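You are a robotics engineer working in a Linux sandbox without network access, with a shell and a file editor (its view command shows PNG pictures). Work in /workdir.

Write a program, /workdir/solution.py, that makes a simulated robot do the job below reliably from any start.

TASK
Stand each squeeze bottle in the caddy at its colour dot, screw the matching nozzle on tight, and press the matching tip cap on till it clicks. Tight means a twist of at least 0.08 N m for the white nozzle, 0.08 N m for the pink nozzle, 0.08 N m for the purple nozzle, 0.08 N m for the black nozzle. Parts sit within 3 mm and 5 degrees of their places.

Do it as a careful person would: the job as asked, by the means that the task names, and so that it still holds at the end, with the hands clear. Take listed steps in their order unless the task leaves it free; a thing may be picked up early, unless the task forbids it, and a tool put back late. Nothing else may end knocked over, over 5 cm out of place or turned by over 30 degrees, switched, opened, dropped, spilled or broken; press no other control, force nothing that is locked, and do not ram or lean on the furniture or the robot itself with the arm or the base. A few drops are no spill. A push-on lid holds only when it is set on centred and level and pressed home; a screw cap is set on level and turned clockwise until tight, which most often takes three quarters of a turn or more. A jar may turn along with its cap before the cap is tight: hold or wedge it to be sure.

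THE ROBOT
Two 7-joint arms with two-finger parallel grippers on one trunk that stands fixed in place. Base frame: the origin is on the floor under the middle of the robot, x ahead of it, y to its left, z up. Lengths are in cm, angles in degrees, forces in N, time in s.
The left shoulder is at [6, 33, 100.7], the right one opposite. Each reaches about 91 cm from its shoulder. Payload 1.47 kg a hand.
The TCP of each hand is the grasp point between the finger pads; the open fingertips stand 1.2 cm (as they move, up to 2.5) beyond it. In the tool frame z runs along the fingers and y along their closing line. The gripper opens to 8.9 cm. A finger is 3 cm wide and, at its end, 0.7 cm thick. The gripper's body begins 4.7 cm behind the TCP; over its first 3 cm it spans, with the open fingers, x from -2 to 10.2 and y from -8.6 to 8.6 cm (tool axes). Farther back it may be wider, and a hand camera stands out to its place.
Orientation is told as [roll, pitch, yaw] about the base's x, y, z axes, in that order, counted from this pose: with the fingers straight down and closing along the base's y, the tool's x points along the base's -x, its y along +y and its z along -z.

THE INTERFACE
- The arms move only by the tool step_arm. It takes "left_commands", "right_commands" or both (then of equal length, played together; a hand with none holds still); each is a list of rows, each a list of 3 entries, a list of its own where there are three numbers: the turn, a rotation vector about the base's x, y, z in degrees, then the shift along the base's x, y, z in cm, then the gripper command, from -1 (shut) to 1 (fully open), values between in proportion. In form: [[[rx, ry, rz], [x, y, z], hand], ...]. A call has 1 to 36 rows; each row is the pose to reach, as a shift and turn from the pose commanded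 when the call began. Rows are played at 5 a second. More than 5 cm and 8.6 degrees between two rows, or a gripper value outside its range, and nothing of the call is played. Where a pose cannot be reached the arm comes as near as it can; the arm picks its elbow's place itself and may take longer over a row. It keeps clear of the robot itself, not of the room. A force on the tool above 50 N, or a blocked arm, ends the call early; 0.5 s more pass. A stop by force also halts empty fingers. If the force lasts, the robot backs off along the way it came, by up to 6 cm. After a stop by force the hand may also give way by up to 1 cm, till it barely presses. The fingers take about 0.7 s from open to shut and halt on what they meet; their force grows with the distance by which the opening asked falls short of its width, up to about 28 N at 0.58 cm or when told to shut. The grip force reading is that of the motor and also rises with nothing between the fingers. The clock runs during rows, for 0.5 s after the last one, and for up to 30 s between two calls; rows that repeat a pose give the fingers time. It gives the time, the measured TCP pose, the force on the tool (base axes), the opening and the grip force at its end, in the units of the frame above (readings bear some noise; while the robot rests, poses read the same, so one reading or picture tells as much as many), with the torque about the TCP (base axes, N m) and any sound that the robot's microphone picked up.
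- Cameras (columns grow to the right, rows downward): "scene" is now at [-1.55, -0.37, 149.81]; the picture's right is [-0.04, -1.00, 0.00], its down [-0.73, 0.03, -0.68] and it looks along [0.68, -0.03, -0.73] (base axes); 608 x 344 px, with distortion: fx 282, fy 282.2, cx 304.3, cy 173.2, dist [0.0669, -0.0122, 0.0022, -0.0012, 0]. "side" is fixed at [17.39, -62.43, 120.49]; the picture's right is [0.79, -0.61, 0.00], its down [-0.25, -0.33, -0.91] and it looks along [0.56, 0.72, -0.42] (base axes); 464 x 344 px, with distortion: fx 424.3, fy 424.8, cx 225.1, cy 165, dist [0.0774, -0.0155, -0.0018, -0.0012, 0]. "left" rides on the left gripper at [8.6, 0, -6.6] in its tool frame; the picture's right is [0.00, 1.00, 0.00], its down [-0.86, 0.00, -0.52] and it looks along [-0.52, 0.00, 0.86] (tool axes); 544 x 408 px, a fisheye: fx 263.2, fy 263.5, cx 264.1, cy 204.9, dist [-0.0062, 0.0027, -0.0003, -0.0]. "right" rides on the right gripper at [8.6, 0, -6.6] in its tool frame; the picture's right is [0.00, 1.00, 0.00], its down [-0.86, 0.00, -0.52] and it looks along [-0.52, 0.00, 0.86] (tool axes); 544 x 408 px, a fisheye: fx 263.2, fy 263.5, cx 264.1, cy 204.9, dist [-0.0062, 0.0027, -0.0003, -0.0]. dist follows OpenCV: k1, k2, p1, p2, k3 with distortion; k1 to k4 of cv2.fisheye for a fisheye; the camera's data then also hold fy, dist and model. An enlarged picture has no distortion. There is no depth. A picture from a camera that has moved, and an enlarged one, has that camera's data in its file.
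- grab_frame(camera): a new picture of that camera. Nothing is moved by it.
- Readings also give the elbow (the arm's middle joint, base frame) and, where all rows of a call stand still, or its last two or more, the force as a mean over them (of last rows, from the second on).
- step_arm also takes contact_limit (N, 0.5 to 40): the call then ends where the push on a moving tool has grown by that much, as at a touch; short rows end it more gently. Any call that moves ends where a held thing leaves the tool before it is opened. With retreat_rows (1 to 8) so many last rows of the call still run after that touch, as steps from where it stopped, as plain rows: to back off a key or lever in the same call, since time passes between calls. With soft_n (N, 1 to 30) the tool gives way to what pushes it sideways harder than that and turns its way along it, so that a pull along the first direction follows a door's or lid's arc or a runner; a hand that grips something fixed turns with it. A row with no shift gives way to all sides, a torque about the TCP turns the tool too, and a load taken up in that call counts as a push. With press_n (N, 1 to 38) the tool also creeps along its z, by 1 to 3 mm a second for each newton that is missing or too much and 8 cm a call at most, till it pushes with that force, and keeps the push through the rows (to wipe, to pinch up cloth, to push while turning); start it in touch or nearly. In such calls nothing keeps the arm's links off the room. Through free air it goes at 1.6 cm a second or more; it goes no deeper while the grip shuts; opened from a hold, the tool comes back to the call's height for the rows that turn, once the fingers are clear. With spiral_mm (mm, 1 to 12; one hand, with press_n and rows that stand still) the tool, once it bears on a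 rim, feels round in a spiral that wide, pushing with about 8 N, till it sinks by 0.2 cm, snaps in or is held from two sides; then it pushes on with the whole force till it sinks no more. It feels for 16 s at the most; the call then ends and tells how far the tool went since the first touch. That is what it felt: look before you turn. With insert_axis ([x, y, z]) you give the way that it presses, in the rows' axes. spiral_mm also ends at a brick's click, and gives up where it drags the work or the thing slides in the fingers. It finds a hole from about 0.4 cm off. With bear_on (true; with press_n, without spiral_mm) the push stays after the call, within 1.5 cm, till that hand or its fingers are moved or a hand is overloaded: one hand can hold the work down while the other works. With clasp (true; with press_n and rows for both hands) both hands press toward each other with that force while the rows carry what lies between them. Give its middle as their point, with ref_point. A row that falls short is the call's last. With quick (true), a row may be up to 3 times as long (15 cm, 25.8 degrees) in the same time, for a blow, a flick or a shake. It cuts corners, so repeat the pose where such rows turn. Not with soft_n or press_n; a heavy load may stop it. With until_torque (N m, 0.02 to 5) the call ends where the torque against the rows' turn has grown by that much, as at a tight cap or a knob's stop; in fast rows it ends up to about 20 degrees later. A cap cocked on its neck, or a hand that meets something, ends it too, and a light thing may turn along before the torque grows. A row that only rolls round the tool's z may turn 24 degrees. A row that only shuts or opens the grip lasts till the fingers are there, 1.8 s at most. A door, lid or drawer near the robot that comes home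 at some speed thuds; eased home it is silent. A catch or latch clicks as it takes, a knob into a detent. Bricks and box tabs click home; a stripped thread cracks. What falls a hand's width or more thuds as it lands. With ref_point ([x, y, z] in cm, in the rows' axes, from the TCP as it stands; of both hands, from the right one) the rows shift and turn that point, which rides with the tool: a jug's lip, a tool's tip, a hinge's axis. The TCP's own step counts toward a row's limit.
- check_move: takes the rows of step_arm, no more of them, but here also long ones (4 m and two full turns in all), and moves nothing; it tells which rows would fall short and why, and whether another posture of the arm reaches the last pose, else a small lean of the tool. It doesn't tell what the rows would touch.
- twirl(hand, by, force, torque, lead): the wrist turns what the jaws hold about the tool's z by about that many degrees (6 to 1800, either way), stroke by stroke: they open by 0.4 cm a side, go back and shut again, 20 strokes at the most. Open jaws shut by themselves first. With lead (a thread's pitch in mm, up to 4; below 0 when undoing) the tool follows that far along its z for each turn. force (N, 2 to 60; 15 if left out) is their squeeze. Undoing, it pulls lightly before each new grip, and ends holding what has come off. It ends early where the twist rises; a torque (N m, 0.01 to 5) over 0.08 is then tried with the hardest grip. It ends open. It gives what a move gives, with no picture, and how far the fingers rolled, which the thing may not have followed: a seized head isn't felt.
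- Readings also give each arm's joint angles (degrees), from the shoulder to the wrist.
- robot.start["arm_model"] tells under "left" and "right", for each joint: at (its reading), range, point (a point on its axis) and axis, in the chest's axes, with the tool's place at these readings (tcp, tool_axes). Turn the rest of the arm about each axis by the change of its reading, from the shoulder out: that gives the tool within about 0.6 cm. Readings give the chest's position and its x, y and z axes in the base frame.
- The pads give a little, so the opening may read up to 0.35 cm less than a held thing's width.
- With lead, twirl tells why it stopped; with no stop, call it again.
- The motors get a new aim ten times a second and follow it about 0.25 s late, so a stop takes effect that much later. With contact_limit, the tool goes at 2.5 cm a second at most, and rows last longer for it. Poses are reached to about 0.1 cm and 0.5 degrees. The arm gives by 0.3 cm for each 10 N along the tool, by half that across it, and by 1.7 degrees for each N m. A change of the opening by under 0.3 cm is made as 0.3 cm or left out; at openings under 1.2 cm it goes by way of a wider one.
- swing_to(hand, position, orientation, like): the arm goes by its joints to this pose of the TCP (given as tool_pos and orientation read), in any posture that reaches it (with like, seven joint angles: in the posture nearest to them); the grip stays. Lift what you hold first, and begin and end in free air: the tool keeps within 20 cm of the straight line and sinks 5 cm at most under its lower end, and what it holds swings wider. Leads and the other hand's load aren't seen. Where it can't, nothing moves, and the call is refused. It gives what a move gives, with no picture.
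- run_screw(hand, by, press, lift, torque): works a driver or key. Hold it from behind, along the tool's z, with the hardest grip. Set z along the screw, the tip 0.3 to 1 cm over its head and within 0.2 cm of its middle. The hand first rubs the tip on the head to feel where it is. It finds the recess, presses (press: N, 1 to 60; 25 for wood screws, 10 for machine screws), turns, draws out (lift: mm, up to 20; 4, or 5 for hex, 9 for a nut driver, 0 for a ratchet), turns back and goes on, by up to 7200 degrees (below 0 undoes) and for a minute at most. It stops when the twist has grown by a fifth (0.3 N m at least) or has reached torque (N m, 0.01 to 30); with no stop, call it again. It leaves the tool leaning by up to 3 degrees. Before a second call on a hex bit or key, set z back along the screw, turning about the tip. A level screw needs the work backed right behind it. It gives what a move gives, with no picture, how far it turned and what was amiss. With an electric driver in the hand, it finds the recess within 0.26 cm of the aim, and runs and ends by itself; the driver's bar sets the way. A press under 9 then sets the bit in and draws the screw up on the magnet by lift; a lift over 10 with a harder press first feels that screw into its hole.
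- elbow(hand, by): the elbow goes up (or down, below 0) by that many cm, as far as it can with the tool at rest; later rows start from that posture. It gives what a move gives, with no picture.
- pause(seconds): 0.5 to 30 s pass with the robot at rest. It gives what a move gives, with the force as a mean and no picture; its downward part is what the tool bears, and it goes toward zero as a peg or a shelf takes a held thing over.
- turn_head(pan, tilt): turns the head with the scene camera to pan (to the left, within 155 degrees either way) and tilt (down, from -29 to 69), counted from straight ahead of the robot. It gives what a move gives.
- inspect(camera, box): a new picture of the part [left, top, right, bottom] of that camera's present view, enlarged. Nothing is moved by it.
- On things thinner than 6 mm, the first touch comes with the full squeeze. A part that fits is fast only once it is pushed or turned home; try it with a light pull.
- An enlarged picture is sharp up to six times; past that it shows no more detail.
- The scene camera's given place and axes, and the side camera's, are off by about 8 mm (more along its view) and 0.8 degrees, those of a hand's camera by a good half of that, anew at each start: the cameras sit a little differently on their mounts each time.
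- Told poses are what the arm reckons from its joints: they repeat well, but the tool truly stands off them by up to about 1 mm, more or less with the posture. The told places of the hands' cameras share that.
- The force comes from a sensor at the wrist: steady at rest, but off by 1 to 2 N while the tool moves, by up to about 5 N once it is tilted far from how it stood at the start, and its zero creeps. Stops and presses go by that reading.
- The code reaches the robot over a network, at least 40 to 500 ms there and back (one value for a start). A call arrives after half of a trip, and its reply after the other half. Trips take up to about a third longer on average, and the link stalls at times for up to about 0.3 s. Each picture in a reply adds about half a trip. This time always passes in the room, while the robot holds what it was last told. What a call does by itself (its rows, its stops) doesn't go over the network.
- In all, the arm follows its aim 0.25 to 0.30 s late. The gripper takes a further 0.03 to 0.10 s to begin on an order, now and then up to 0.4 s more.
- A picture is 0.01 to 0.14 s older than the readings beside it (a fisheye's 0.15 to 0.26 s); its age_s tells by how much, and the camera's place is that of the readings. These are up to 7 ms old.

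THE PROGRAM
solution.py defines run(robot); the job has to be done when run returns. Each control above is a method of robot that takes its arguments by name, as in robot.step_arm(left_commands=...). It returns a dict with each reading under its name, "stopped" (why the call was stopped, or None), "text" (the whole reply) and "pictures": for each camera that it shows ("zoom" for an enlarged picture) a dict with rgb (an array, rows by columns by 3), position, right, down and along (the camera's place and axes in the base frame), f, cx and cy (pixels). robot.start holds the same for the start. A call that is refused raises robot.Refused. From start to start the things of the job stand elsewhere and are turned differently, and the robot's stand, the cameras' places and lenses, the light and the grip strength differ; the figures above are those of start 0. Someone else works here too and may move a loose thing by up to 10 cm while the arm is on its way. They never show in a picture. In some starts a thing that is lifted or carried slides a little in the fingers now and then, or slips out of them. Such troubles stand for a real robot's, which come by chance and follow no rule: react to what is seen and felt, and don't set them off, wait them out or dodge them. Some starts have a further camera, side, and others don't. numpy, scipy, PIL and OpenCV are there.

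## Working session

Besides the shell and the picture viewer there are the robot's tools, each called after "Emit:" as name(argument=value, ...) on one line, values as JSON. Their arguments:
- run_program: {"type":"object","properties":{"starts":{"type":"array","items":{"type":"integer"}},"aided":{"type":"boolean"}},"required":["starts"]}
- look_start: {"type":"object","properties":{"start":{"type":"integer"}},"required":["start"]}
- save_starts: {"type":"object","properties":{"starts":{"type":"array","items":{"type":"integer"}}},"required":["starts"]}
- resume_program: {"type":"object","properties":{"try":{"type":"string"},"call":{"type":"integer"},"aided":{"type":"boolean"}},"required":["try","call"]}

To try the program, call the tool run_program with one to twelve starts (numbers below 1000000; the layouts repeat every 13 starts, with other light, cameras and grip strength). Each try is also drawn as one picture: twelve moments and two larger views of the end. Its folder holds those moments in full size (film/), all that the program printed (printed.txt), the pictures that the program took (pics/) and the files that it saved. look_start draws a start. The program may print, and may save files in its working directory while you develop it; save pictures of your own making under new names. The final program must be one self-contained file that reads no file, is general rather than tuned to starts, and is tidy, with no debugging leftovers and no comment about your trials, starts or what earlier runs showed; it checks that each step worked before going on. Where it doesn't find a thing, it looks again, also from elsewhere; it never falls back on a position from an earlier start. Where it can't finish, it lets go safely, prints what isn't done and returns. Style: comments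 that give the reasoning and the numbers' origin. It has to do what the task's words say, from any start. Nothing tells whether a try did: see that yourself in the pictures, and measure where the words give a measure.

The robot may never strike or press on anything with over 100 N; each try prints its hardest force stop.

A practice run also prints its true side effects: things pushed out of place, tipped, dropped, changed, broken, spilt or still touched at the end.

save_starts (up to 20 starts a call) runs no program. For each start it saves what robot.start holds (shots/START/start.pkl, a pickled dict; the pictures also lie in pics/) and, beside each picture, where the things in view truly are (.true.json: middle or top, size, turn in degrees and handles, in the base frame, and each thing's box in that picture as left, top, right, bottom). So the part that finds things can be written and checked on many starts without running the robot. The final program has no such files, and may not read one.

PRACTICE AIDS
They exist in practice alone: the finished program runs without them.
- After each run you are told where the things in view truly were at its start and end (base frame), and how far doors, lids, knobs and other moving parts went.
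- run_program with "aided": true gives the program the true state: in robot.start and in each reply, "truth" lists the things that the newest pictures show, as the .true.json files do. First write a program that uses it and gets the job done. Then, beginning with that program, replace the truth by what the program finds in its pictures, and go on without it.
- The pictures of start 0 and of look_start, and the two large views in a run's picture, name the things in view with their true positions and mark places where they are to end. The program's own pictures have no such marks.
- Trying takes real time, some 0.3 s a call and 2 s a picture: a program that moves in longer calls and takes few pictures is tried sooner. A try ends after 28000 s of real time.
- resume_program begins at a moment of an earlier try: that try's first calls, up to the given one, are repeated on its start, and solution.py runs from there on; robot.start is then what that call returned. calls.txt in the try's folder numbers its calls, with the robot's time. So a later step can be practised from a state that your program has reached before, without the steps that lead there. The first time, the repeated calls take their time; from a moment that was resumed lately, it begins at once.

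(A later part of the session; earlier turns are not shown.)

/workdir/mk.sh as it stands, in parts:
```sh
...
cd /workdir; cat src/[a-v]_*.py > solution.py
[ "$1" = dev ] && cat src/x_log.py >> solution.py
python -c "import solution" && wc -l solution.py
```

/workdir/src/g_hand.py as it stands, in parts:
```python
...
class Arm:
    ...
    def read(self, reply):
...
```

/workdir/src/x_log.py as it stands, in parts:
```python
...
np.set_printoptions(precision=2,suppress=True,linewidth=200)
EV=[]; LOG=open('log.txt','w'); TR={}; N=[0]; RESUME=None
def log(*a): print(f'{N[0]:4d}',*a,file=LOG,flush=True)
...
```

```bash
cd /workdir; ls runs/015_start0 | head; wc -l runs/015_start0/log.txt; grep -v " sw " runs/015_start0/log.txt | head -150 | cut -c1-230
```

```text
calls.txt
film
film.png
log.txt
pics
printed.txt
solution.py
38251 runs/015_start0/log.txt
   0 == park
   5 7s st l 3 [ 32.98  48.   109.94] w 8.88 F [ 0.32 -0.12  0.08] Mz 0.0   
  14 20s st r 3 [ 60.51   0.02 105.19] w 8.88 F [-0.29  0.48  1.06] Mz -0.09   
  15 21s st r 1 [ 60.51   0.02 105.19] w 8.88 F [-0.31  0.55  1.06] Mz -0.09   
  16 23s st r 3 [ 60.51   0.01 105.19] w 8.88 F [-0.28  0.54  1.05] Mz -0.07   
  19 24s st r 1 [ 60.51   0.01 105.19] w 4.99 F [-0.26  0.56  1.07] Mz -0.1   
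  20 26s st r 3 [ 60.51   0.01 105.19] w 4.99 F [-0.27  0.56  1.11] Mz -0.07   
  22 27s st r 1 [ 60.51   0.01 105.19] w 1.47 F [-0.24  0.57  1.12] Mz -0.08   
  23 28s st r 3 [ 60.51   0.01 105.19] w 1.47 F [-0.22  0.58  1.09] Mz -0.07   
  24    fit calibrate finger 0.73 moved 0.22 0.0 
  24    fit calibrate finger 0.83 moved 0.01 0.5 
  24    fit calibrate finger 0.84 moved 0.00 0.0 
  24 == survey 0
  27 34s st r 3 [ 53.44   8.01 106.64] w 1.47 F [-0.05  0.3   0.52] Mz -0.02   
  28 35s st r 1 [ 53.44   8.01 106.64] w 8.83 F [-0.03  0.38  0.53] Mz -0.02   
  29    fit find_caddy caddy 0.95 moved 0.52 0.2 bottle caddy err [0.18 0.13 0.  ] tilt 0.0/0 yaw 0.1
  29    rec 29 bottle [70.5  -9.5  78.56] 0.77 white squeeze bottle err [0.11 0.18 0.  ] tilt 0.0/0 yaw 0.8
  29    rec 29 bottle [71.   -2.   78.56] 0.72 pink squeeze bottle err [0.13 0.17 0.  ] tilt 0.0/0 yaw -2.4
  29    rec 29 bottle [ 62.12 -24.5   78.56] 0.71 purple squeeze bottle err [0.24 0.17 0.  ] tilt 0.0/0 yaw 1.8
  29    rec 29 bottle [53.38 15.   78.56] 0.65 black squeeze bottle err [0.18 0.07 0.  ] tilt 0.0/0 yaw 0.0
  29 == pick bottle purple right
  30 38s st r 1 [ 53.44   8.01 106.64] w 5.04 F [0.04 0.43 0.5 ] Mz -0.03   
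  35 45s st r 3 [ 61.53 -23.43  86.15] w 5.04 F [-0.09  0.55  0.73] Mz -0.07   
  36    fit close_look bottle 0.65 moved 0.29 1.5 purple squeeze bottle err [-0.03  0.05  0.  ] tilt 0.0/0 yaw 0.3
  37 46s st r 3 [ 61.23 -23.54  86.27] w 5.04 F [-0.23  0.5   0.82] Mz -0.06   
  38 54s st r 36 [ 61.31 -23.41  80.54] w 5.04 F [-0.3   0.38  0.77] Mz -0.04  {'contact_limit': 4.0} 
  39 56s st r 3 [ 61.2  -23.54  80.24] w 5.04 F [-0.27  0.37  0.71] Mz -0.05   
  40 57s st r 3 [ 61.34 -23.44  80.24] w 5.04 F [-0.23  0.47  0.8 ] Mz -0.06   
  41 58s st r 3 [ 61.23 -23.57  80.25] w 5.04 F [-0.16  0.45  0.71] Mz -0.06   
  42 60s st r 3 [ 61.29 -23.38  80.22] w 5.04 F [-0.31  0.46  0.73] Mz -0.05   
  43 61s st r 1 [ 61.27 -23.45  80.2 ] w 3.68 F [-0.31  0.45  0.74] Mz -0.06   
  44 62s st r 5 [ 61.31 -23.47  83.24] w 3.68 F [-0.33  0.45 -0.06] Mz -0.05   
  44 == place bottle purple
  48 68s st r 3 [73.41 -3.77 89.13] w 3.68 F [-0.52  0.21 -0.01] Mz -0.06   
  49    fit review_grip bottle 0.73 moved 0.15 0.2 purple squeeze bottle err [-0.01  0.1  -0.12] tilt 0.1/0 yaw -0.5
  50    fit locate caddy 0.94 moved 0.23 0.0 bottle caddy err [-0.05  0.12  0.02] tilt 0.0/0 yaw 0.1
  51 71s st r 8 [80.61 -2.86 85.16] w 3.68 F [-0.14  0.49 -0.23] Mz -0.07   
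  52    fit review_grip bottle 0.72 moved 0.01 0.1 purple squeeze bottle err [-0.09  0.11 -0.08] tilt 0.5/0 yaw -0.1
  53    fit locate caddy 0.92 moved 0.02 0.0 bottle caddy err [-0.05  0.11  0.04] tilt 0.0/0 yaw 0.1
  54 73s st r 3 [80.63 -2.81 84.09] w 3.68 F [-0.42  0.46 -0.23] Mz -0.08   
  55 78s st r 26 [80.66 -2.81 81.03] w 3.68 F [-0.4  0.4  0.4] Mz -0.09  {'contact_limit': 4} ["stopped in row 23 (right hand): the force on the tool changed by as much as was asked; the commanded pose now lies on the row's line, 
  56 79s st r 1 [80.66 -2.81 81.03] w 4.51 F [-0.39  0.35  0.7 ] Mz -0.06   
  57 81s st r 5 [80.67 -2.82 85.22] w 4.51 F [-0.41  0.48  0.92] Mz -0.07   
  58 83s st r 8 [73.28 -3.89 89.24] w 4.51 F [-0.56  0.15  0.67] Mz -0.06   
  59    fit locate bottle 0.72 moved 0.09 0.6 purple squeeze bottle err [-0.07  0.08 -0.04] tilt 0.0/0 yaw -0.3
  59 >>> purple bottle: in place
  59 == survey 0
  62 88s st r 3 [ 53.5   -3.31 106.57] w 4.51 F [0.01 0.4  0.18] Mz -0.03   
  63 89s st r 1 [ 53.5   -3.31 106.58] w 8.88 F [0.01 0.38 0.17] Mz -0.03   
  64    fit find_caddy caddy 0.94 moved 0.20 0.0 bottle caddy err [0.14 0.15 0.04] tilt 0.0/0 yaw 0.1
  64    rec 64 bottle [70.5  -9.5  78.56] 0.83 white squeeze bottle err [0.1  0.18 0.  ] tilt 0.0/0 yaw -0.0
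  64    rec 64 bottle [71.   -1.75 78.56] 0.71 pink squeeze bottle err [0.11 0.22 0.  ] tilt 0.0/0 yaw 2.5
  64    rec 64 bottle [53.5  15.25 78.56] 0.68 black squeeze bottle err [0.09 0.1  0.  ] tilt 0.0/0 yaw 2.5
  64 == pick bottle white right
  65 92s st r 1 [ 53.5   -3.31 106.58] w 5.09 F [0.06 0.33 0.2 ] Mz -0.01   
  68 96s st r 3 [70.07 -9.58 86.22] w 5.09 F [-0.26  0.29  0.58] Mz -0.06   
  69    fit close_look bottle 0.70 moved 0.17 0.1 white squeeze bottle err [-0.04  0.08  0.  ] tilt 0.0/0 yaw -0.1
  70 98s st r 3 [69.96 -9.74 86.23] w 5.09 F [-0.2   0.3   0.59] Mz -0.06   
  71 106s st r 36 [69.93 -9.68 80.57] w 5.09 F [-0.12  0.36  0.62] Mz -0.05  {'contact_limit': 4.0} 
  72 107s st r 3 [69.95 -9.68 80.15] w 5.09 F [-0.11  0.29  0.7 ] Mz -0.06   
  73 108s st r 3 [70.02 -9.71 80.31] w 5.09 F [-0.1   0.36  0.65] Mz -0.06   
  74 109s st r 3 [69.92 -9.67 80.23] w 5.09 F [-0.11  0.2   0.64] Mz -0.06   
  75 111s st r 1 [69.92 -9.68 80.24] w 3.68 F [-0.15  0.25  0.66] Mz -0.04   
  76 113s st r 5 [69.97 -9.75 83.2 ] w 3.68 F [-0.21  0.44 -0.35] Mz -0.08   
  76 == place bottle white
  79 117s st r 3 [71.65  8.03 89.31] w 3.68 F [-0.26  0.41 -0.22] Mz -0.07   
  80    fit review_grip bottle 0.79 moved 0.10 0.5 white squeeze bottle err [-0.02  0.02 -0.12] tilt 0.6/1 yaw 0.2
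  81    fit locate caddy 0.94 moved 0.21 0.1 bottle caddy err [-0.04  0.04  0.04] tilt 0.0/0 yaw -0.0
  82 120s st r 8 [78.99  8.91 85.19] w 3.68 F [ 0.05  0.65 -0.2 ] Mz -0.1   
  83    fit review_grip bottle 0.78 moved 0.01 0.1 white squeeze bottle err [ 0.01  0.07 -0.05] tilt 0.3/0 yaw 0.0
  84    fit locate caddy 0.94 moved 0.01 0.0 bottle caddy err [-0.03  0.03  0.03] tilt 0.0/0 yaw 0.0
  85 122s st r 3 [78.97  9.03 84.08] w 3.68 F [-0.17  0.44 -0.4 ] Mz -0.06   
  86 123s st r 3 [78.96  9.03 84.06] w 3.68 F [-0.18  0.45 -0.31] Mz -0.09   
  87 124s st r 3 [78.93  8.91 84.07] w 3.68 F [-0.3   0.51 -0.41] Mz -0.08   
  88 126s st r 3 [78.94  9.02 84.03] w 3.68 F [-0.24  0.58 -0.34] Mz -0.07   
  89 131s st r 26 [79.02  8.99 81.07] w 3.68 F [0.1 0.7 0.8] Mz -0.09  {'contact_limit': 4} ["stopped in row 25 (right hand): the force on the tool changed by as much as was asked; the commanded pose now lies on the row's line, as
  90 132s st r 1 [79.02  8.99 81.06] w 4.51 F [-0.29  0.57  0.71] Mz -0.09   
  91 134s st r 5 [78.92  9.03 85.17] w 4.51 F [-0.31  0.44  0.77] Mz -0.08   
  92 136s st r 8 [71.67  7.88 89.4 ] w 4.51 F [-0.45  0.29  0.66] Mz -0.08   
  93    fit locate bottle 0.81 moved 0.03 0.2 white squeeze bottle err [-0.06  0.06  0.01] tilt 0.0/0 yaw 0.2
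  93 >>> white bottle: in place
  93 == survey 0
  96 141s st r 3 [ 53.48  -3.37 106.56] w 4.51 F [-0.01  0.54  0.43] Mz -0.04   
  97 142s st r 1 [ 53.47  -3.37 106.55] w 8.88 F [0.01 0.5  0.5 ] Mz -0.03   
  98    fit find_caddy caddy 0.89 moved 0.20 0.0 bottle caddy err [0.16 0.11 0.03] tilt 0.0/0 yaw 0.0
  98    rec 98 bottle [71.   -1.75 78.56] 0.70 pink squeeze bottle err [0.12 0.21 0.  ] tilt 0.0/0 yaw 2.7
  98    rec 98 bottle [53.62 15.25 78.56] 0.68 black squeeze bottle err [0.07 0.1  0.  ] tilt 0.0/0 yaw 4.1
  98 == pick bottle pink right
  99 144s st r 1 [ 53.47  -3.37 106.55] w 5.09 F [0.02 0.45 0.53] Mz -0.03   
 102 148s st r 3 [70.25 -1.7  86.27] w 5.09 F [-0.03  0.44  0.56] Mz -0.05   
 103    fit close_look bottle 0.64 moved 0.16 2.5 pink squeeze bottle err [-0.    0.12  0.  ] tilt 0.0/0 yaw 0.2
 104 150s st r 3 [70.03 -1.8  86.21] w 5.09 F [0.08 0.22 0.57] Mz -0.04   
 105 158s st r 36 [70.07 -1.76 80.49] w 5.09 F [-0.11  0.35  0.5 ] Mz -0.05  {'contact_limit': 4.0} 
 106 159s st r 3 [70.09 -1.76 80.29] w 5.09 F [-0.06  0.38  0.48] Mz -0.05   
 107 161s st r 1 [70.16 -1.74 80.34] w 3.71 F [-0.08  0.24  1.62] Mz -0.04   
 108 162s st r 4 [70.08 -1.81 83.13] w 3.68 F [-0.15  0.24 -0.31] Mz -0.04   
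 108 == place bottle pink
 110 165s st r 3 [72.71  2.07 89.31] w 3.68 F [-0.36  0.29 -0.33] Mz -0.07   
 111    fit review_grip bottle 0.85 moved 0.14 0.1 pink squeeze bottle err [-0.08  0.01 -0.16] tilt 0.4/1 yaw 0.0
 112    fit locate caddy 0.79 moved 0.27 0.1 bottle caddy err [-0.1   0.04  0.02] tilt 0.0/0 yaw -0.1
 113 168s st r 8 [79.85  3.05 85.32] w 3.68 F [-0.1   0.45 -0.25] Mz -0.06   
 114    fit review_grip bottle 0.84 moved 0.02 0.2 pink squeeze bottle err [-0.04  0.01 -0.16] tilt 0.4/0 yaw -0.5
 115    fit locate caddy 0.80 moved 0.02 0.0 bottle caddy err [-0.09  0.04  0.01] tilt 0.0/0 yaw -0.1
 116 170s st r 3 [79.88  3.09 84.22] w 3.68 F [-0.24  0.3  -0.38] Mz -0.04   
 117 171s st r 3 [79.85  3.01 84.18] w 3.68 F [-0.36  0.37 -0.27] Mz -0.06   
 118 172s st r 3 [79.78  3.09 84.15] w 3.68 F [-0.36  0.35 -0.3 ] Mz -0.07   
 119 174s st r 3 [79.91  3.11 84.24] w 3.68 F [-0.38  0.23 -0.29] Mz -0.04   
 120 179s st r 26 [79.86  3.05 81.12] w 3.68 F [-0.5  0.1  1.1] Mz -0.06  {'contact_limit': 4} ["stopped in row 25 (right hand): the force on the tool changed by as much as was asked; the commanded pose now lies on the row's line,
 121 180s st r 1 [79.85  3.05 81.11] w 4.51 F [-0.5   0.21  0.85] Mz -0.05   
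 122 182s st r 5 [79.87  3.03 85.33] w 4.51 F [-0.51  0.25  0.76] Mz -0.05   
 123 184s st r 8 [72.44  2.11 89.47] w 4.51 F [-0.7   0.25  0.6 ] Mz -0.06   
 124    fit locate bottle 0.76 moved 0.04 0.3 pink squeeze bottle err [-0.04  0.13 -0.03] tilt 0.0/0 yaw 0.1
 124 >>> pink bottle: in place
 124 == survey 0
 127 189s st r 3 [ 53.61  -3.28 106.66] w 4.51 F [-0.18  0.44  0.15] Mz -0.04   
 128 190s st r 1 [ 53.61  -3.28 106.66] w 8.88 F [-0.21  0.45  0.18] Mz -0.03   
 129    fit find_caddy caddy 0.83 moved 0.25 0.3 bottle caddy err [0.13 0.15 0.01] tilt 0.0/0 yaw 0.2
 129    rec 129 bottle [53.5  15.25 78.56] 0.67 black squeeze bottle err [0.08 0.11 0.  ] tilt 0.0/0 yaw 0.8
 129 == pick bottle black right
 130 192s st r 1 [ 53.61  -3.28 106.66] w 5.09 F [-0.22  0.39  0.14] Mz -0.04   
 133 197s st r 3 [52.98 14.91 86.34] w 5.09 F [-0.37  0.27  0.46] Mz -0.07   
 134    fit close_look bottle 0.61 moved 0.14 1.2 black squeeze bottle err [-0.06  0.07  0.  ] tilt 0.0/0 yaw -0.4
 135 198s st r 3 [52.99 14.85 86.23] w 5.09 F [-0.26  0.35  0.46] Mz -0.08   
 136 206s st r 36 [52.95 14.91 80.53] w 5.09 F [-0.24  0.16  0.38] Mz -0.02  {'contact_limit': 4.0} 
 137 207s st r 3 [52.87 14.8  80.23] w 5.09 F [-0.19  0.35  0.31] Mz -0.05   
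 138 209s st r 3 [52.98 14.93 80.22] w 5.09 F [-0.13  0.28  0.46] Mz -0.04   
 139 210s st r 3 [52.88 14.81 80.23] w 5.09 F [-0.23  0.21  0.45] Mz -0.05   
 140 211s st r 3 [52.96 14.9  80.23] w 5.09 F [-0.12  0.31  0.45] Mz -0.04   
 141 212s st r 1 [52.95 14.9  80.24] w 3.71 F [-0.12  0.37  0.48] Mz -0.06   
 142 214s st r 5 [52.91 14.84 83.28] w 3.71 F [-0.22  0.16 -0.49] Mz -0.05   
 142 == place bottle black
 145 218s st r 3 [74.26 -9.81 89.22] w 3.68 F [-0.24  0.07 -0.52] Mz -0.04   
 146    fit review_grip bottle 0.83 moved 0.37 2.8 black squeeze bottle err [-0.06  0.06 -0.15] tilt 2.8/3 yaw 0.3
 147    fit locate caddy 0.89 moved 0.21 0.0 bottle caddy err [-0.07  0.08  0.01] tilt 0.0/0 yaw 0.2
 148 221s st r 8 [81.65 -8.79 85.39] w 3.68 F [ 0.19  0.27 -0.55] Mz -0.04   
 149    fit review_grip bottle 0.84 moved 0.01 0.1 black squeeze bottle err [-0.    0.06 -0.09] tilt 0.1/0 yaw -0.1
 150    fit locate caddy 0.89 moved 0.00 0.0 bottle caddy err [-0.07  0.08  0.01] tilt 0.0/0 yaw 0.2
 151 223s st r 3 [81.52 -8.74 84.26] w 3.68 F [-0.12  0.18 -0.58] Mz -0.03   
 152 224s st r 3 [81.65 -8.76 84.35] w 3.68 F [-0.09  0.16 -0.55] Mz -0.03   
 153 225s st r 3 [81.6  -8.83 84.28] w 3.68 F [-0.17  0.31 -0.54] Mz -0.07   
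 154 227s st r 3 [81.59 -8.75 84.26] w 3.68 F [-0.04  0.3  -0.48] Mz -0.05   
 155 232s st r 26 [81.63 -8.78 81.26] w 3.68 F [-0.1  0.   0.5] Mz -0.05  {'contact_limit': 4} ["stopped in row 25 (right hand): the force on the tool changed by as much as was asked; the commanded pose now lies on the row's line,
 156 233s st r 1 [81.63 -8.79 81.26] w 4.51 F [-0.13  0.28  0.46] Mz -0.05   
 157 235s st r 5 [81.63 -8.76 85.42] w 4.51 F [-0.19  0.4   0.57] Mz -0.05   
 158 237s st r 8 [74.53 -9.79 89.85] w 4.51 F [-0.34  0.2   0.44] Mz -0.05   
 159    fit locate bottle 0.71 moved 0.09 0.4 black squeeze bottle err [ 0.02  0.04 -0.05] tilt 0.0/0 yaw -0.1
 159 >>> black bottle: in place
 159 == survey 0
 162 242s st r 3 [ 53.44  -3.24 106.64] w 4.51 F [ 0.03  0.34 -0.08] Mz -0.03   
 163 243s st r 1 [ 53.45  -3.23 106.64] w 8.88 F [ 0.02  0.34 -0.06] Mz -0.03   
```

```bash
cd /workdir && python - <<'E'
s=open('src/x_log.py').read()
s=s.replace("""            N[0]+=1
""","""            N[0]+=1
            if N[0]>LIMIT[0] or time.time()-T0>LIMIT[1]: raise SystemError('dev limit')
""").replace("RESUME=None","T0=time.time(); LIMIT=[int(x) for x in open('/workdir/limit.txt').read().split()]")
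open('src/x_log.py','w').write(s)
E
echo "2000 1500" > limit.txt
grep -v " sw " runs/015_start0/log.txt | sed -n '151,260p' | cut -c1-200 | sed 's/ F \[/F[/; s/   */ /g'; tail -12 runs/015_start0/log.txt | cut -c1-250; grep -n ">>>" runs/015_start0/log.txt | tail -8
```

```text
 164 fit find_caddy caddy 0.75 moved 0.27 0.2 bottle caddy err [0.18 0.18 0.01] tilt 0.0/0 yaw 0.4
 165 rec 165 nozzle [ 71.12 -14.88 75.4 ] 0.76 white nozzle err [0.16 0.05 0.05] tilt 0.0/0 yaw 1.0
 166 rec 166 nozzle [ 60.38 -12.25 75.4 ] 0.92 pink nozzle err [ 0.17 0.13 -0.02] tilt 90.0/90 yaw 0.6
 167 rec 167 nozzle [70.62 17.5 75.4 ] 0.88 purple nozzle err [ 0.08 0.13 -0.02] tilt 90.0/90 yaw 0.1
 168 rec 168 nozzle [63.38 11.12 75.4 ] 0.88 black nozzle err [ 0.14 0.05 -0.02] tilt 90.0/90 yaw -0.4
 168 == pick nozzle white right
 169 249s st r 1 [ 53.45 -3.23 106.64] w 4.0F[ 0.04 0.43 -0.08] Mz -0.04 
 172 254s st r 3 [ 70.55 -15.25 82.79] w 4.0F[-0.16 0.61 0.25] Mz -0.07 
 173 fit close_look nozzle 0.64 moved 0.15 0.0 white nozzle err [0.02 0.01 0.05] tilt 0.0/0 yaw 1.0
 174 255s st r 3 [ 70.54 -15.23 82.91] w 4.0F[-0.18 0.43 0.27] Mz -0.07 
 175 256s st r 3 [ 70.42 -15.19 82.79] w 4.0F[-0.25 0.52 0.29] Mz -0.09 
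 176 264s st r 36 [ 70.54 -15.26 77.08] w 4.0F[-0.12 0.38 0.4 ] Mz -0.07 {'contact_limit': 4.0} 
 177 266s st r 3 [ 70.45 -15.18 76.8 ] w 4.0F[-0.15 0.3 0.39] Mz -0.05 
 178 267s st r 3 [ 70.45 -15.28 76.81] w 4.0F[-0.19 0.37 0.37] Mz -0.05 
 179 268s st r 1 [ 70.45 -15.28 76.81] w 2.53F[-0.14 0.35 0.34] Mz -0.06 
 180 270s st r 5 [ 70.48 -15.17 79.79] w 2.53F[-0.08 0.17 0.25] Mz -0.04 
 180 == place nozzle white
 183 274s st r 3 [71.51 7.9 93. ] w 2.53F[-0.12 0.24 0.23] Mz -0.07 
 184 fit review_grip nozzle 0.63 moved 0.02 0.2 white nozzle err [-0.02 0.08 -0.05] tilt 0.3/0 yaw 15.4
 185 fit locate bottle 0.82 moved 0.05 0.0 white squeeze bottle err [-0.01 0.08 -0.01] tilt 0.0/0 yaw 0.2
 186 277s st r 8 [78.88 8.96 88.73] w 2.53F[0.2 0.36 0.37] Mz -0.04 
 187 fit review_grip nozzle 0.65 moved 0.01 0.1 white nozzle err [-0.05 0.05 -0.03] tilt 0.3/0 yaw 16.2
 188 fit locate bottle 0.81 moved 0.01 0.0 white squeeze bottle err [-0.01 0.08 -0.01] tilt 0.0/0 yaw 0.1
 189 279s st r 4 [78.9 9. 85.86] w 2.53F[0.02 0.27 0.37] Mz -0.04 
 190 280s st r 3 [78.93 9.01 85.8 ] w 2.53F[-0.06 0.2 0.38] Mz -0.05 
 191 283s st r 13 [78.97 8.99 84.78] w 2.53F[-0.3 0. 1.1] Mz -0.04 {'contact_limit': 3} ["stopped in row 11 (right hand): the force on the tool changed by as much as was asked; the commanded po
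 192 284s st r 1 [78.96 8.98 84.76] w 3.33F[-0.15 0.3 0.55] Mz -0.06 
 193 286s st r 5 [78.93 9.04 88.8 ] w 3.33F[-0.18 0.25 0.35] Mz -0.06 
 194 288s st r 8 [71.59 7.92 93. ] w 3.33F[-0.2 0.12 0.4 ] Mz -0.06 
 195 fit locate nozzle 0.58 moved 0.08 0.0 white nozzle err [-0.04 0.01 0.06] tilt 0.0/0 yaw 16.4
 195 >>> white nozzle: in place
 195 == screw white
 196 289s st r 1 [71.6 7.93 93. ] w 3.65F[0.05 0.22 0.43] Mz -0.04 
 201 296s st r 3 [78.96 8.08 89.86] w 3.65F[-0.71 -0.39 0.36] Mz -0.09 
 202 fit locate nozzle 0.64 moved 0.07 0.0 white nozzle err [-0.01 0.07 0.07] tilt 0.0/0 yaw 16.4
 203 298s st r 3 [78.96 8.07 90.02] w 3.65F[-0.54 -0.26 0.16] Mz -0.07 
 204 305s st r 36 [78.94 8.09 84.24] w 3.65F[-0.34 -0.4 0.27] Mz -0.06 {'contact_limit': 4.0} 
 205 307s st r 3 [78.83 8.1 83.93] w 3.65F[-0.43 -0.41 0.23] Mz -0.04 
 206 308s st r 1 [78.84 8.09 83.94] w 2.59F[-0.34 -0.41 0.35] Mz -0.07 
 207 311s st r 29 [78.69 8.24 83.88] w 2.56F[-0.4 0.1 1.6] Mz -0.08 {'until_torque': 0.14} ['stopped in row 8 (right hand): the torque grew by the amount asked; the commanded pose is now the mea
 208 312s st r 1 [78.69 8.24 83.87] w 3.55F[-0.46 -0.23 0.47] Mz -0.06 
 209 314s st r 10 [78.96 8.04 83.92] w 3.55F[-0.6 -0.2 0.2] Mz -0.09 
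 210 316s st r 3 [78.92 8.16 83.92] w 3.55F[-0.52 -0.13 0.19] Mz -0.07 
 211 317s st r 1 [78.93 8.16 83.94] w 2.56F[-0.42 -0.2 0.38] Mz -0.06 
 212 326s st r 29 [78.41 9.24 83.85] w 2.56F[ 0.5 -0.7 1. ] Mz -0.01 {'until_torque': 0.14} 
 213 327s st r 1 [78.41 9.25 83.82] w 3.55F[ 0.27 -0.1 0.29] Mz -0.04 
 214 331s st r 10 [78.95 8.13 83.82] w 3.55F[-0.6 -0.4 0.2] Mz -0.06 
 215 333s st r 3 [78.92 8.12 84.02] w 3.55F[-0.39 -0.25 0.27] Mz -0.06 
 216 334s st r 1 [78.91 8.12 84.01] w 2.59F[-0.56 -0.21 0.3 ] Mz -0.07 
 217 339s st r 29 [78.58 8.36 83.92] w 2.59F[ 0. -0.1 2. ] Mz -0.05 {'until_torque': 0.14} ['stopped in row 12 (right hand): the torque grew by the amount asked; the commanded pose is now the me
 218 340s st r 1 [78.58 8.35 83.9 ] w 3.55F[-0.21 -0.08 0.69] Mz -0.05 
 219 343s st r 10 [78.98 8.11 83.94] w 3.55F[-0.3 -0.5 0.1] Mz -0.03 
 220 344s st r 3 [78.91 8.08 83.95] w 3.55F[-0.48 -0.37 0.26] Mz -0.08 
 221 345s st r 1 [78.91 8.07 83.94] w 2.59F[-0.4 -0.4 0.36] Mz -0.05 
 222 353s st r 29 [78.42 9.26 83.85] w 2.56F[-0.1 -0.2 0.3] Mz -0.02 {'until_torque': 0.14} 
 223 354s st r 1 [78.42 9.26 83.85] w 3.55F[ 0.1 -0.11 0.23] Mz -0.01 
 224 357s st r 10 [78.9 8.07 83.9 ] w 3.55F[-0.3 -0.7 0.4] Mz -0.04 
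 225 359s st r 3 [78.89 8.09 83.9 ] w 3.55F[-0.37 -0.48 0.25] Mz -0.05 
 226 360s st r 1 [78.89 8.09 83.9 ] w 2.56F[-0.37 -0.55 0.28] Mz -0.04 
 227 365s st r 29 [78.45 8.69 83.84] w 2.56F[-0.1 0. 0.5] Mz -0.08 {'until_torque': 0.14} ['stopped in row 17 (right hand): the torque grew by the amount asked; the commanded pose is now the me
 228 366s st r 1 [78.47 8.64 83.84] w 3.55F[-0.24 -0.08 0.37] Mz -0.03 
 229 368s st r 10 [78.98 8.07 83.83] w 3.55F[-0.5 -0.3 0.3] Mz -0.06 
 230 370s st r 3 [78.9 8.13 83.93] w 3.55F[-0.54 -0.44 0.29] Mz -0.06 
 231 371s st r 1 [78.92 8.12 83.94] w 2.53F[-0.54 -0.29 0.4 ] Mz -0.09 
 232 376s st r 29 [78.43 8.64 83.81] w 2.53F[-0.3 0.2 0.8] Mz -0.06 {'until_torque': 0.14} ['stopped in row 18 (right hand): the torque grew by the amount asked; the commanded pose is now the me
 233 378s st r 1 [78.44 8.59 83.84] w 3.52F[-0.43 -0.13 0.41] Mz -0.04 
 234 380s st r 10 [78.93 8.06 83.74] w 3.52F[-0.8 -0.9 -0.2] Mz -0.07 
 235 382s st r 3 [78.99 8.1 84.01] w 3.52F[-0.62 -0.58 0.27] Mz -0.08 
 236 383s st r 1 [78.98 8.11 84.02] w 2.56F[-0.79 -0.44 0.36] Mz -0.07 
 237 391s st r 29 [78.44 9.26 83.89] w 2.56F[ 0. -2.2 1.2] Mz -0.01 {'until_torque': 0.14} 
 238 392s st r 1 [78.38 9.26 83.89] w 3.55F[ 0.06 -0.72 0.53] Mz -0.01 
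 239 395s st r 10 [78.91 8.13 83.92] w 3.55F[-0.7 -0.3 0.4] Mz -0.09 
 240 396s st r 3 [79.02 8.02 83.93] w 3.55F[-0.64 -0.49 0.52] Mz -0.08 
 241 397s st r 1 [79. 8.06 83.92] w 2.59F[-0.81 -0.44 0.57] Mz -0.06 
 242 406s st r 29 [78.4 9.17 83.82] w 2.59F[-0.2 -2.5 0.3] Mz 0.01 {'until_torque': 0.14} 
 243 407s st r 1 [78.35 9.28 83.89] w 3.6F[-0.05 -0.87 -0.09] Mz 0.02 
 244 410s st r 10 [78.9 8.09 83.87] w 3.6F[-0.8 -0.6 0.1] Mz -0.08 
 245 411s st r 3 [78.92 8.07 83.94] w 3.6F[-0.71 -0.64 0.12] Mz -0.07 
 246 412s st r 1 [78.92 8.08 83.95] w 2.53F[-0.8 -0.54 0.25] Mz -0.07 
 247 421s st r 29 [78.38 9.23 83.84] w 2.53F[-0.1 -0.9 0.6] Mz 0.0 {'until_torque': 0.14} 
 248 422s st r 1 [78.39 9.21 83.84] w 3.55F[-0.07 -0.4 0.23] Mz 0.01 
 249 425s st r 10 [78.93 8.18 83.94] w 3.55F[-0.9 -0.5 0. ] Mz -0.08 
 250 426s st r 3 [79. 8. 83.84] w 3.55F[-0.64 -0.6 0.31] Mz -0.06 
 251 427s st r 1 [78.99 8.02 83.86] w 2.59F[-0.94 -0.46 0.57] Mz -0.06 
 252 435s st r 29 [78.4 9.23 83.85] w 2.59F[-1.3 -2. 0.3] Mz 0.0 {'until_torque': 0.14} 
 253 436s st r 1 [78.4 9.3 83.9] w 3.6F[-0.17 -0.57 0.05] Mz 0.04 
 254 439s st r 10 [78.91 8.09 83.94] w 3.6F[-0.6 -0.5 -0.1] Mz -0.06 
 255 440s st r 3 [78.93 8.06 83.91] w 3.6F[-0.62 -0.65 0.28] Mz -0.07 
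 256 441s st r 1 [78.92 8.08 83.92] w 2.59F[-0.84 -0.55 0.47] Mz -0.07 
 257 447s st r 29 [78.42 8.65 83.82] w 2.59F[-0.4 -0.5 0.6] Mz -0.01 {'until_torque': 0.14} ['stopped in row 19 (right hand): the torque grew by the amount asked; the commanded pose is now the me
 258 448s st r 1 [78.42 8.61 83.84] w 3.6F[-0.67 -0.42 0.4 ] Mz 0.0 
 259 451s st r 10 [79.02 8.02 83.87] w 3.6F[-0.6 -0.4 0.3] Mz -0.06 
 260 452s st r 3 [78.91 8.12 83.87] w 3.6F[-0.93 -0.58 0.37] Mz -0.11 
 261 454s st r 1 [78.92 8.11 83.87] w 2.53F[-0.8 -0.61 0.31] Mz -0.1 
 262 457s st r 29 [78.54 8.44 83.85] w 2.53F[-0.6 -1.4 0.3] Mz 0.01 {'until_torque': 0.14} ['stopped in row 12 (right hand): the torque grew by the amount asked; the commanded pose is now the mea
 263 458s st r 1 [78.55 8.42 83.83] w 3.52F[-0.75 -0.38 0.17] Mz -0.05 
 264 461s st r 10 [78.9 8.08 83.82] w 3.55F[-0.9 -0.6 0.3] Mz -0.08 
 265 462s st r 3 [78.89 8.06 83.94] w 3.55F[-0.87 -0.7 0.5 ] Mz -0.08 
 266 464s st r 1 [78.88 8.06 83.96] w 2.56F[-1.05 -0.63 0.52] Mz -0.07 
 267 471s st r 29 [78.41 9.25 83.87] w 2.56F[-0.6 -0.9 1. ] Mz 0.02 {'until_torque': 0.14} 
 268 472s st r 1 [78.41 9.26 83.87] w 3.55F[-0.27 -0.36 0.55] Mz 0.0 
 269 475s st r 10 [78.9 8.16 83.98] w 3.55F[-1. -0.3 0.8] Mz -0.09 
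 270 476s st r 3 [78.94 8.04 83.79] w 3.55F[-0.96 -0.58 0.45] Mz -0.1 
 271 477s st r 1 [78.95 8.05 83.8 ] w 2.53F[-1.02 -0.57 0.5 ] Mz -0.11 
 272 486s st r 29 [78.42 9.27 83.93] w 2.53F[-0.7 -0.6 0.5] Mz 0.03 {'until_torque': 0.14} 
 273 487s st r 1 [78.42 9.27 83.94] w 3.52F[-0.4 -0.36 0.2 ] Mz 0.04 
 274 489s st r 10 [78.96 8.16 83.94] w 3.52F[-1.1 -0.4 0.3] Mz -0.12 
 275 491s st r 3 [78.91 8.12 83.95] w 3.52F[-0.95 -0.67 0.47] Mz -0.1 
 276 492s st r 1 [78.91 8.11 83.94] w 2.59F[-0.99 -0.67 0.44] Mz -0.1 
 277 501s st r 29 [78.4 9.23 83.85] w 2.59F[ 0. -1.4 0.4] Mz 0.01 {'until_torque': 0.14} 
38149 56164s st r 1 [ 79.48 -10.29  84.1 ] w 3.6 F [-14.14   6.89   3.06] Mz -1.65   
38150 56167s st r 10 [ 79.52 -10.28  84.12] w 3.6 F [-14.2   6.6   3.1] Mz -1.64   
38151 56168s st r 3 [ 79.48 -10.36  84.1 ] w 3.6 F [-14.1    6.87   3.14] Mz -1.64   
38152 56169s st r 1 [ 79.49 -10.36  84.11] w 2.59 F [-14.15   6.93   3.22] Mz -1.64   
38153 56170s st r 29 [ 79.52 -10.36  84.11] w 2.59 F [-14.3   6.7   3. ] Mz -1.65  {'until_torque': 0.14} ['stopped in row 3 (right hand): the torque grew by the amount asked; the commanded pose is now the measured one']
38154 56172s st r 1 [ 79.53 -10.36  84.12] w 3.6 F [-14.15   6.86   3.11] Mz -1.64   
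38155 56174s st r 10 [ 79.51 -10.33  84.08] w 3.6 F [-14.3   6.9   3. ] Mz -1.67   
38156 56176s st r 3 [ 79.53 -10.37  84.13] w 3.6 F [-14.11   6.78   3.09] Mz -1.65   
38157 56177s st r 1 [ 79.54 -10.41  84.16] w 2.59 F [-14.26   7.02   3.35] Mz -1.66   
38158 56178s st r 29 [ 79.52 -10.39  84.16] w 2.59 F [-14.7   7.    4. ] Mz -1.68  {'until_torque': 0.14} ['stopped in row 3 (right hand): the torque grew by the amount asked; the commanded pose is now the measured one']
38159 56179s st r 1 [ 79.52 -10.39  84.15] w 3.6 F [-14.21   6.83   3.26] Mz -1.67   
38160 56181s st r 10 [ 79.55 -10.39  84.16] w 3.6 F [-14.    6.8   3.1] Mz -1.64   
30074:30002 >>> pink nozzle: turned by 1501 degrees, to a twist of 0.02 N m
30075:30002 >>> trouble: the pink nozzle does not come tight
30098:30021 >>> trouble: the nozzle is no longer between the fingers
30144:30062 >>> black nozzle: in place
31535:31451 >>> black nozzle: turned by 1503 degrees, to a twist of -0.00 N m
31536:31451 >>> trouble: the black nozzle does not come tight
34867:34779 >>> black nozzle: turned by 1500 degrees, to a twist of -0.02 N m
34868:34779 >>> trouble: the black nozzle does not come tight
```

```bash
cd /workdir && grep -v " sw " runs/015_start0/log.txt | awk '$1>=300 && $1<=400' | grep -A1 -E "until_torque" | grep -v '^--' | cut -c1-170 | sed 's/ F \[/F[/; s/   */ /g; s/{.until_torque.: 0.14}//; s/(right hand).*//' | head -50; awk '$1>=30002 && $1<=30064' runs/015_start0/log.txt | grep -v " sw r" | grep -E "fit|rec|>>>|==|stopped|thud| sw " | cut -c1-220 | sed 's/ F \[/F[/; s/   */ /g'; grep -c -i crack runs/015_start0/log.txt; grep -o -h "heard[^']*" runs/015_start0/log.txt | sort | uniq -c
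```

```text
 302 547s st r 29 [78.8 8.12 84.03] w 2.56F[-0.9 -0.4 1.7] Mz -0.06  ['stopped in row 3 
 303 548s st r 1 [78.8 8.12 84.02] w 3.6F[-0.85 -0.68 0.85] Mz -0.06 
 307 554s st r 29 [78.93 8.13 83.96] w 2.56F[-0.8 -1.2 0.8] Mz -0.09  ['stopped in row 2 
 308 556s st r 1 [78.92 8.13 83.95] w 3.55F[-0.86 -0.96 0.49] Mz -0.06 
 312 562s st r 29 [78.93 8.14 83.96] w 2.56F[-1. -0.7 1.8] Mz -0.08  ['stopped in row 3 
 313 563s st r 1 [78.92 8.14 83.94] w 3.55F[-0.98 -0.79 0.82] Mz -0.09 
 317 569s st r 29 [78.87 8.16 83.91] w 2.56F[-0.8 -0.5 1.3] Mz -0.07  ['stopped in row 3 
 318 570s st r 1 [78.86 8.17 83.9 ] w 3.55F[-0.91 -0.9 0.75] Mz -0.07 
 322 576s st r 29 [78.88 8.11 83.98] w 2.56F[-0.9 -0.7 0.7] Mz -0.07  ['stopped in row 3 
 323 577s st r 1 [78.88 8.11 83.97] w 3.55F[-0.96 -1. 0.66] Mz -0.06 
 327 584s st r 29 [78.86 8.12 84.01] w 2.56F[-1. -0.6 1.3] Mz -0.07  ['stopped in row 3 
 328 584s st r 1 [78.85 8.12 83.99] w 3.55F[-1.02 -0.96 0.73] Mz -0.08 
 332 591s st r 29 [78.89 8.12 83.97] w 2.56F[-0.9 -0.7 1. ] Mz -0.05  ['stopped in row 3 
 333 592s st r 1 [78.88 8.12 83.97] w 3.55F[-0.87 -1.09 0.65] Mz -0.05 
 337 598s st r 29 [78.86 8.13 83.87] w 2.56F[-0.7 -0.6 1.1] Mz -0.06  ['stopped in row 3 
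 338 599s st r 1 [78.86 8.13 83.87] w 3.55F[-0.92 -1.13 0.76] Mz -0.07 
 342 605s st r 29 [78.85 8.13 83.9 ] w 2.56F[-0.8 -1.2 0.8] Mz -0.08  ['stopped in row 3 
 343 606s st r 1 [78.85 8.13 83.9 ] w 3.55F[-1.16 -1.14 0.68] Mz -0.07 
 347 613s st r 29 [78.93 8.13 83.95] w 2.56F[-0.8 -1.5 1. ] Mz -0.08  ['stopped in row 3 
 348 614s st r 1 [78.92 8.13 83.94] w 3.55F[-0.82 -1.3 0.76] Mz -0.04 
 352 620s st r 29 [78.83 8.12 83.97] w 2.56F[-1.3 -0.8 0.8] Mz -0.05  ['stopped in row 3 
 353 621s st r 1 [78.83 8.12 83.97] w 3.55F[-0.93 -1.31 0.7 ] Mz -0.01 
 357 627s st r 29 [78.85 8.17 83.91] w 2.56F[-0.9 -1.5 0.7] Mz -0.09  ['stopped in row 3 
 358 628s st r 1 [78.87 8.13 83.9 ] w 3.55F[-0.93 -1.28 0.62] Mz -0.05 
 362 635s st r 29 [78.87 8.12 84. ] w 2.56F[-0.5 -1.1 1.7] Mz -0.04  ['stopped in row 3 
 363 636s st r 1 [78.86 8.12 83.98] w 3.55F[-0.84 -1.24 0.95] Mz -0.04 
 367 642s st r 29 [78.85 8.12 83.96] w 2.56F[-1. -1.1 1. ] Mz -0.02  ['stopped in row 3 
 368 643s st r 1 [78.85 8.12 83.96] w 3.55F[-0.82 -1.42 0.6 ] Mz 0.01 
 372 649s st r 29 [78.87 8.12 83.89] w 2.56F[-1.1 -1.7 0.7] Mz -0.03  ['stopped in row 2 
 373 651s st r 1 [78.86 8.13 83.88] w 3.55F[-1. -1.48 0.19] Mz -0.03 
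 377 657s st r 29 [78.89 8.11 83.99] w 2.56F[-0.7 -1. 1. ] Mz -0.04  ['stopped in row 2 
 378 658s st r 1 [78.88 8.11 83.98] w 3.55F[-0.86 -1.42 0.72] Mz -0.04 
 382 664s st r 29 [78.87 8.19 83.89] w 2.56F[-1.1 -1.9 0.7] Mz -0.05  ['stopped in row 3 
 383 665s st r 1 [78.88 8.17 83.9 ] w 3.55F[-0.88 -1.4 0.49] Mz -0.03 
 387 671s st r 29 [78.86 8.17 83.89] w 2.56F[-1.3 -1.2 0.8] Mz -0.06  ['stopped in row 3 
 388 672s st r 1 [78.87 8.16 83.91] w 3.55F[-1.04 -1.36 0.65] Mz -0.04 
 392 678s st r 29 [78.88 8.14 83.96] w 2.56F[-0.8 -1.3 1.3] Mz -0.01  ['stopped in row 3 
 393 680s st r 1 [78.87 8.14 83.94] w 3.55F[-0.88 -1.61 0.7 ] Mz -0.01 
 397 686s st r 29 [78.87 8.15 83.9 ] w 2.56F[-1.3 -1.5 0.8] Mz -0.08  ['stopped in row 3 
 398 687s st r 1 [78.88 8.13 83.9 ] w 3.55F[-1.09 -1.58 0.49] Mz -0.02 
30002 fit locate nozzle 0.67 moved 0.15 0.0 pink nozzle err [0.01 0.06 0.01] tilt 0.0/0 yaw 2.1
30002 >>> pink nozzle: turned by 1501 degrees, to a twist of 0.02 N m
30002 >>> trouble: the pink nozzle does not come tight
30002 == let_go
30002 == survey 9
30008 fit find_caddy caddy 0.67 moved 0.84 1.6 bottle caddy err [0.29 0.25 0.01] tilt 0.0/0 yaw 1.5
30009 rec 30009 nozzle [63.38 11.25 75.4 ] 0.86 black nozzle err [ 0.1 0.05 -0.02] tilt 90.0/90 yaw -0.4
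30009 == pick nozzle black right
30015 fit close_look nozzle 0.74 moved 0.11 0.1 black nozzle err [ 0.01 -0. -0.02] tilt 90.0/90 yaw -0.4
30021 44170s st r 5 [62.47 10.28 79.95] w 0.0F[-10.65 5.46 1.46] Mz -0.74 ['stopped in row 5 (right hand): the held thing left the tool; the commanded pose is now the measured one']
30021 >>> trouble: the nozzle is no longer between the fingers
30021 == let_go
30021 == survey -9
30027 fit find_caddy caddy 0.67 moved 0.07 0.5 bottle caddy err [0.25 0.31 0.01] tilt 0.0/0 yaw 1.0
30028 rec 30028 nozzle [62.25 12. 75.4 ] 0.89 black nozzle err [ 0.04 0.05 -0.02] tilt 90.0/90 yaw -0.2
30028 == pick nozzle black right
30036 fit close_look nozzle 0.76 moved 0.13 0.1 black nozzle err [-0.09 0.01 -0.02] tilt 90.0/90 yaw -0.3
30041 == place nozzle black
30049 fit review_grip nozzle 0.70 moved 0.13 0.4 black nozzle err [-0.12 0.11 -0.08] tilt 0.3/0 yaw 16.9
30050 fit locate bottle 0.74 moved 0.31 1.3 black squeeze bottle err [ 0.02 0.17 -0.08] tilt 0.0/0 yaw -0.3
30052 fit review_grip nozzle 0.66 moved 0.02 0.1 black nozzle err [-0.08 0.08 -0.03] tilt 0.1/1 yaw 17.2
30053 fit locate bottle 0.70 moved 0.01 0.1 black squeeze bottle err [ 0.02 0.17 -0.09] tilt 0.0/0 yaw -0.4
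30058 44226s st r 13 [78.1 -9.78 84.03] w 2.53F[-11. 5. 2.5] Mz -0.63 {'contact_limit': 3} ["stopped in row 9 (right hand): the force on the tool changed by as much as was asked; the commanded pose now lies on 
30062 fit locate nozzle 0.63 moved 0.05 0.0 black nozzle err [-0.02 0.18 -0. ] tilt 0.0/0 yaw 17.0
30062 >>> black nozzle: in place
30062 == screw black
0
```

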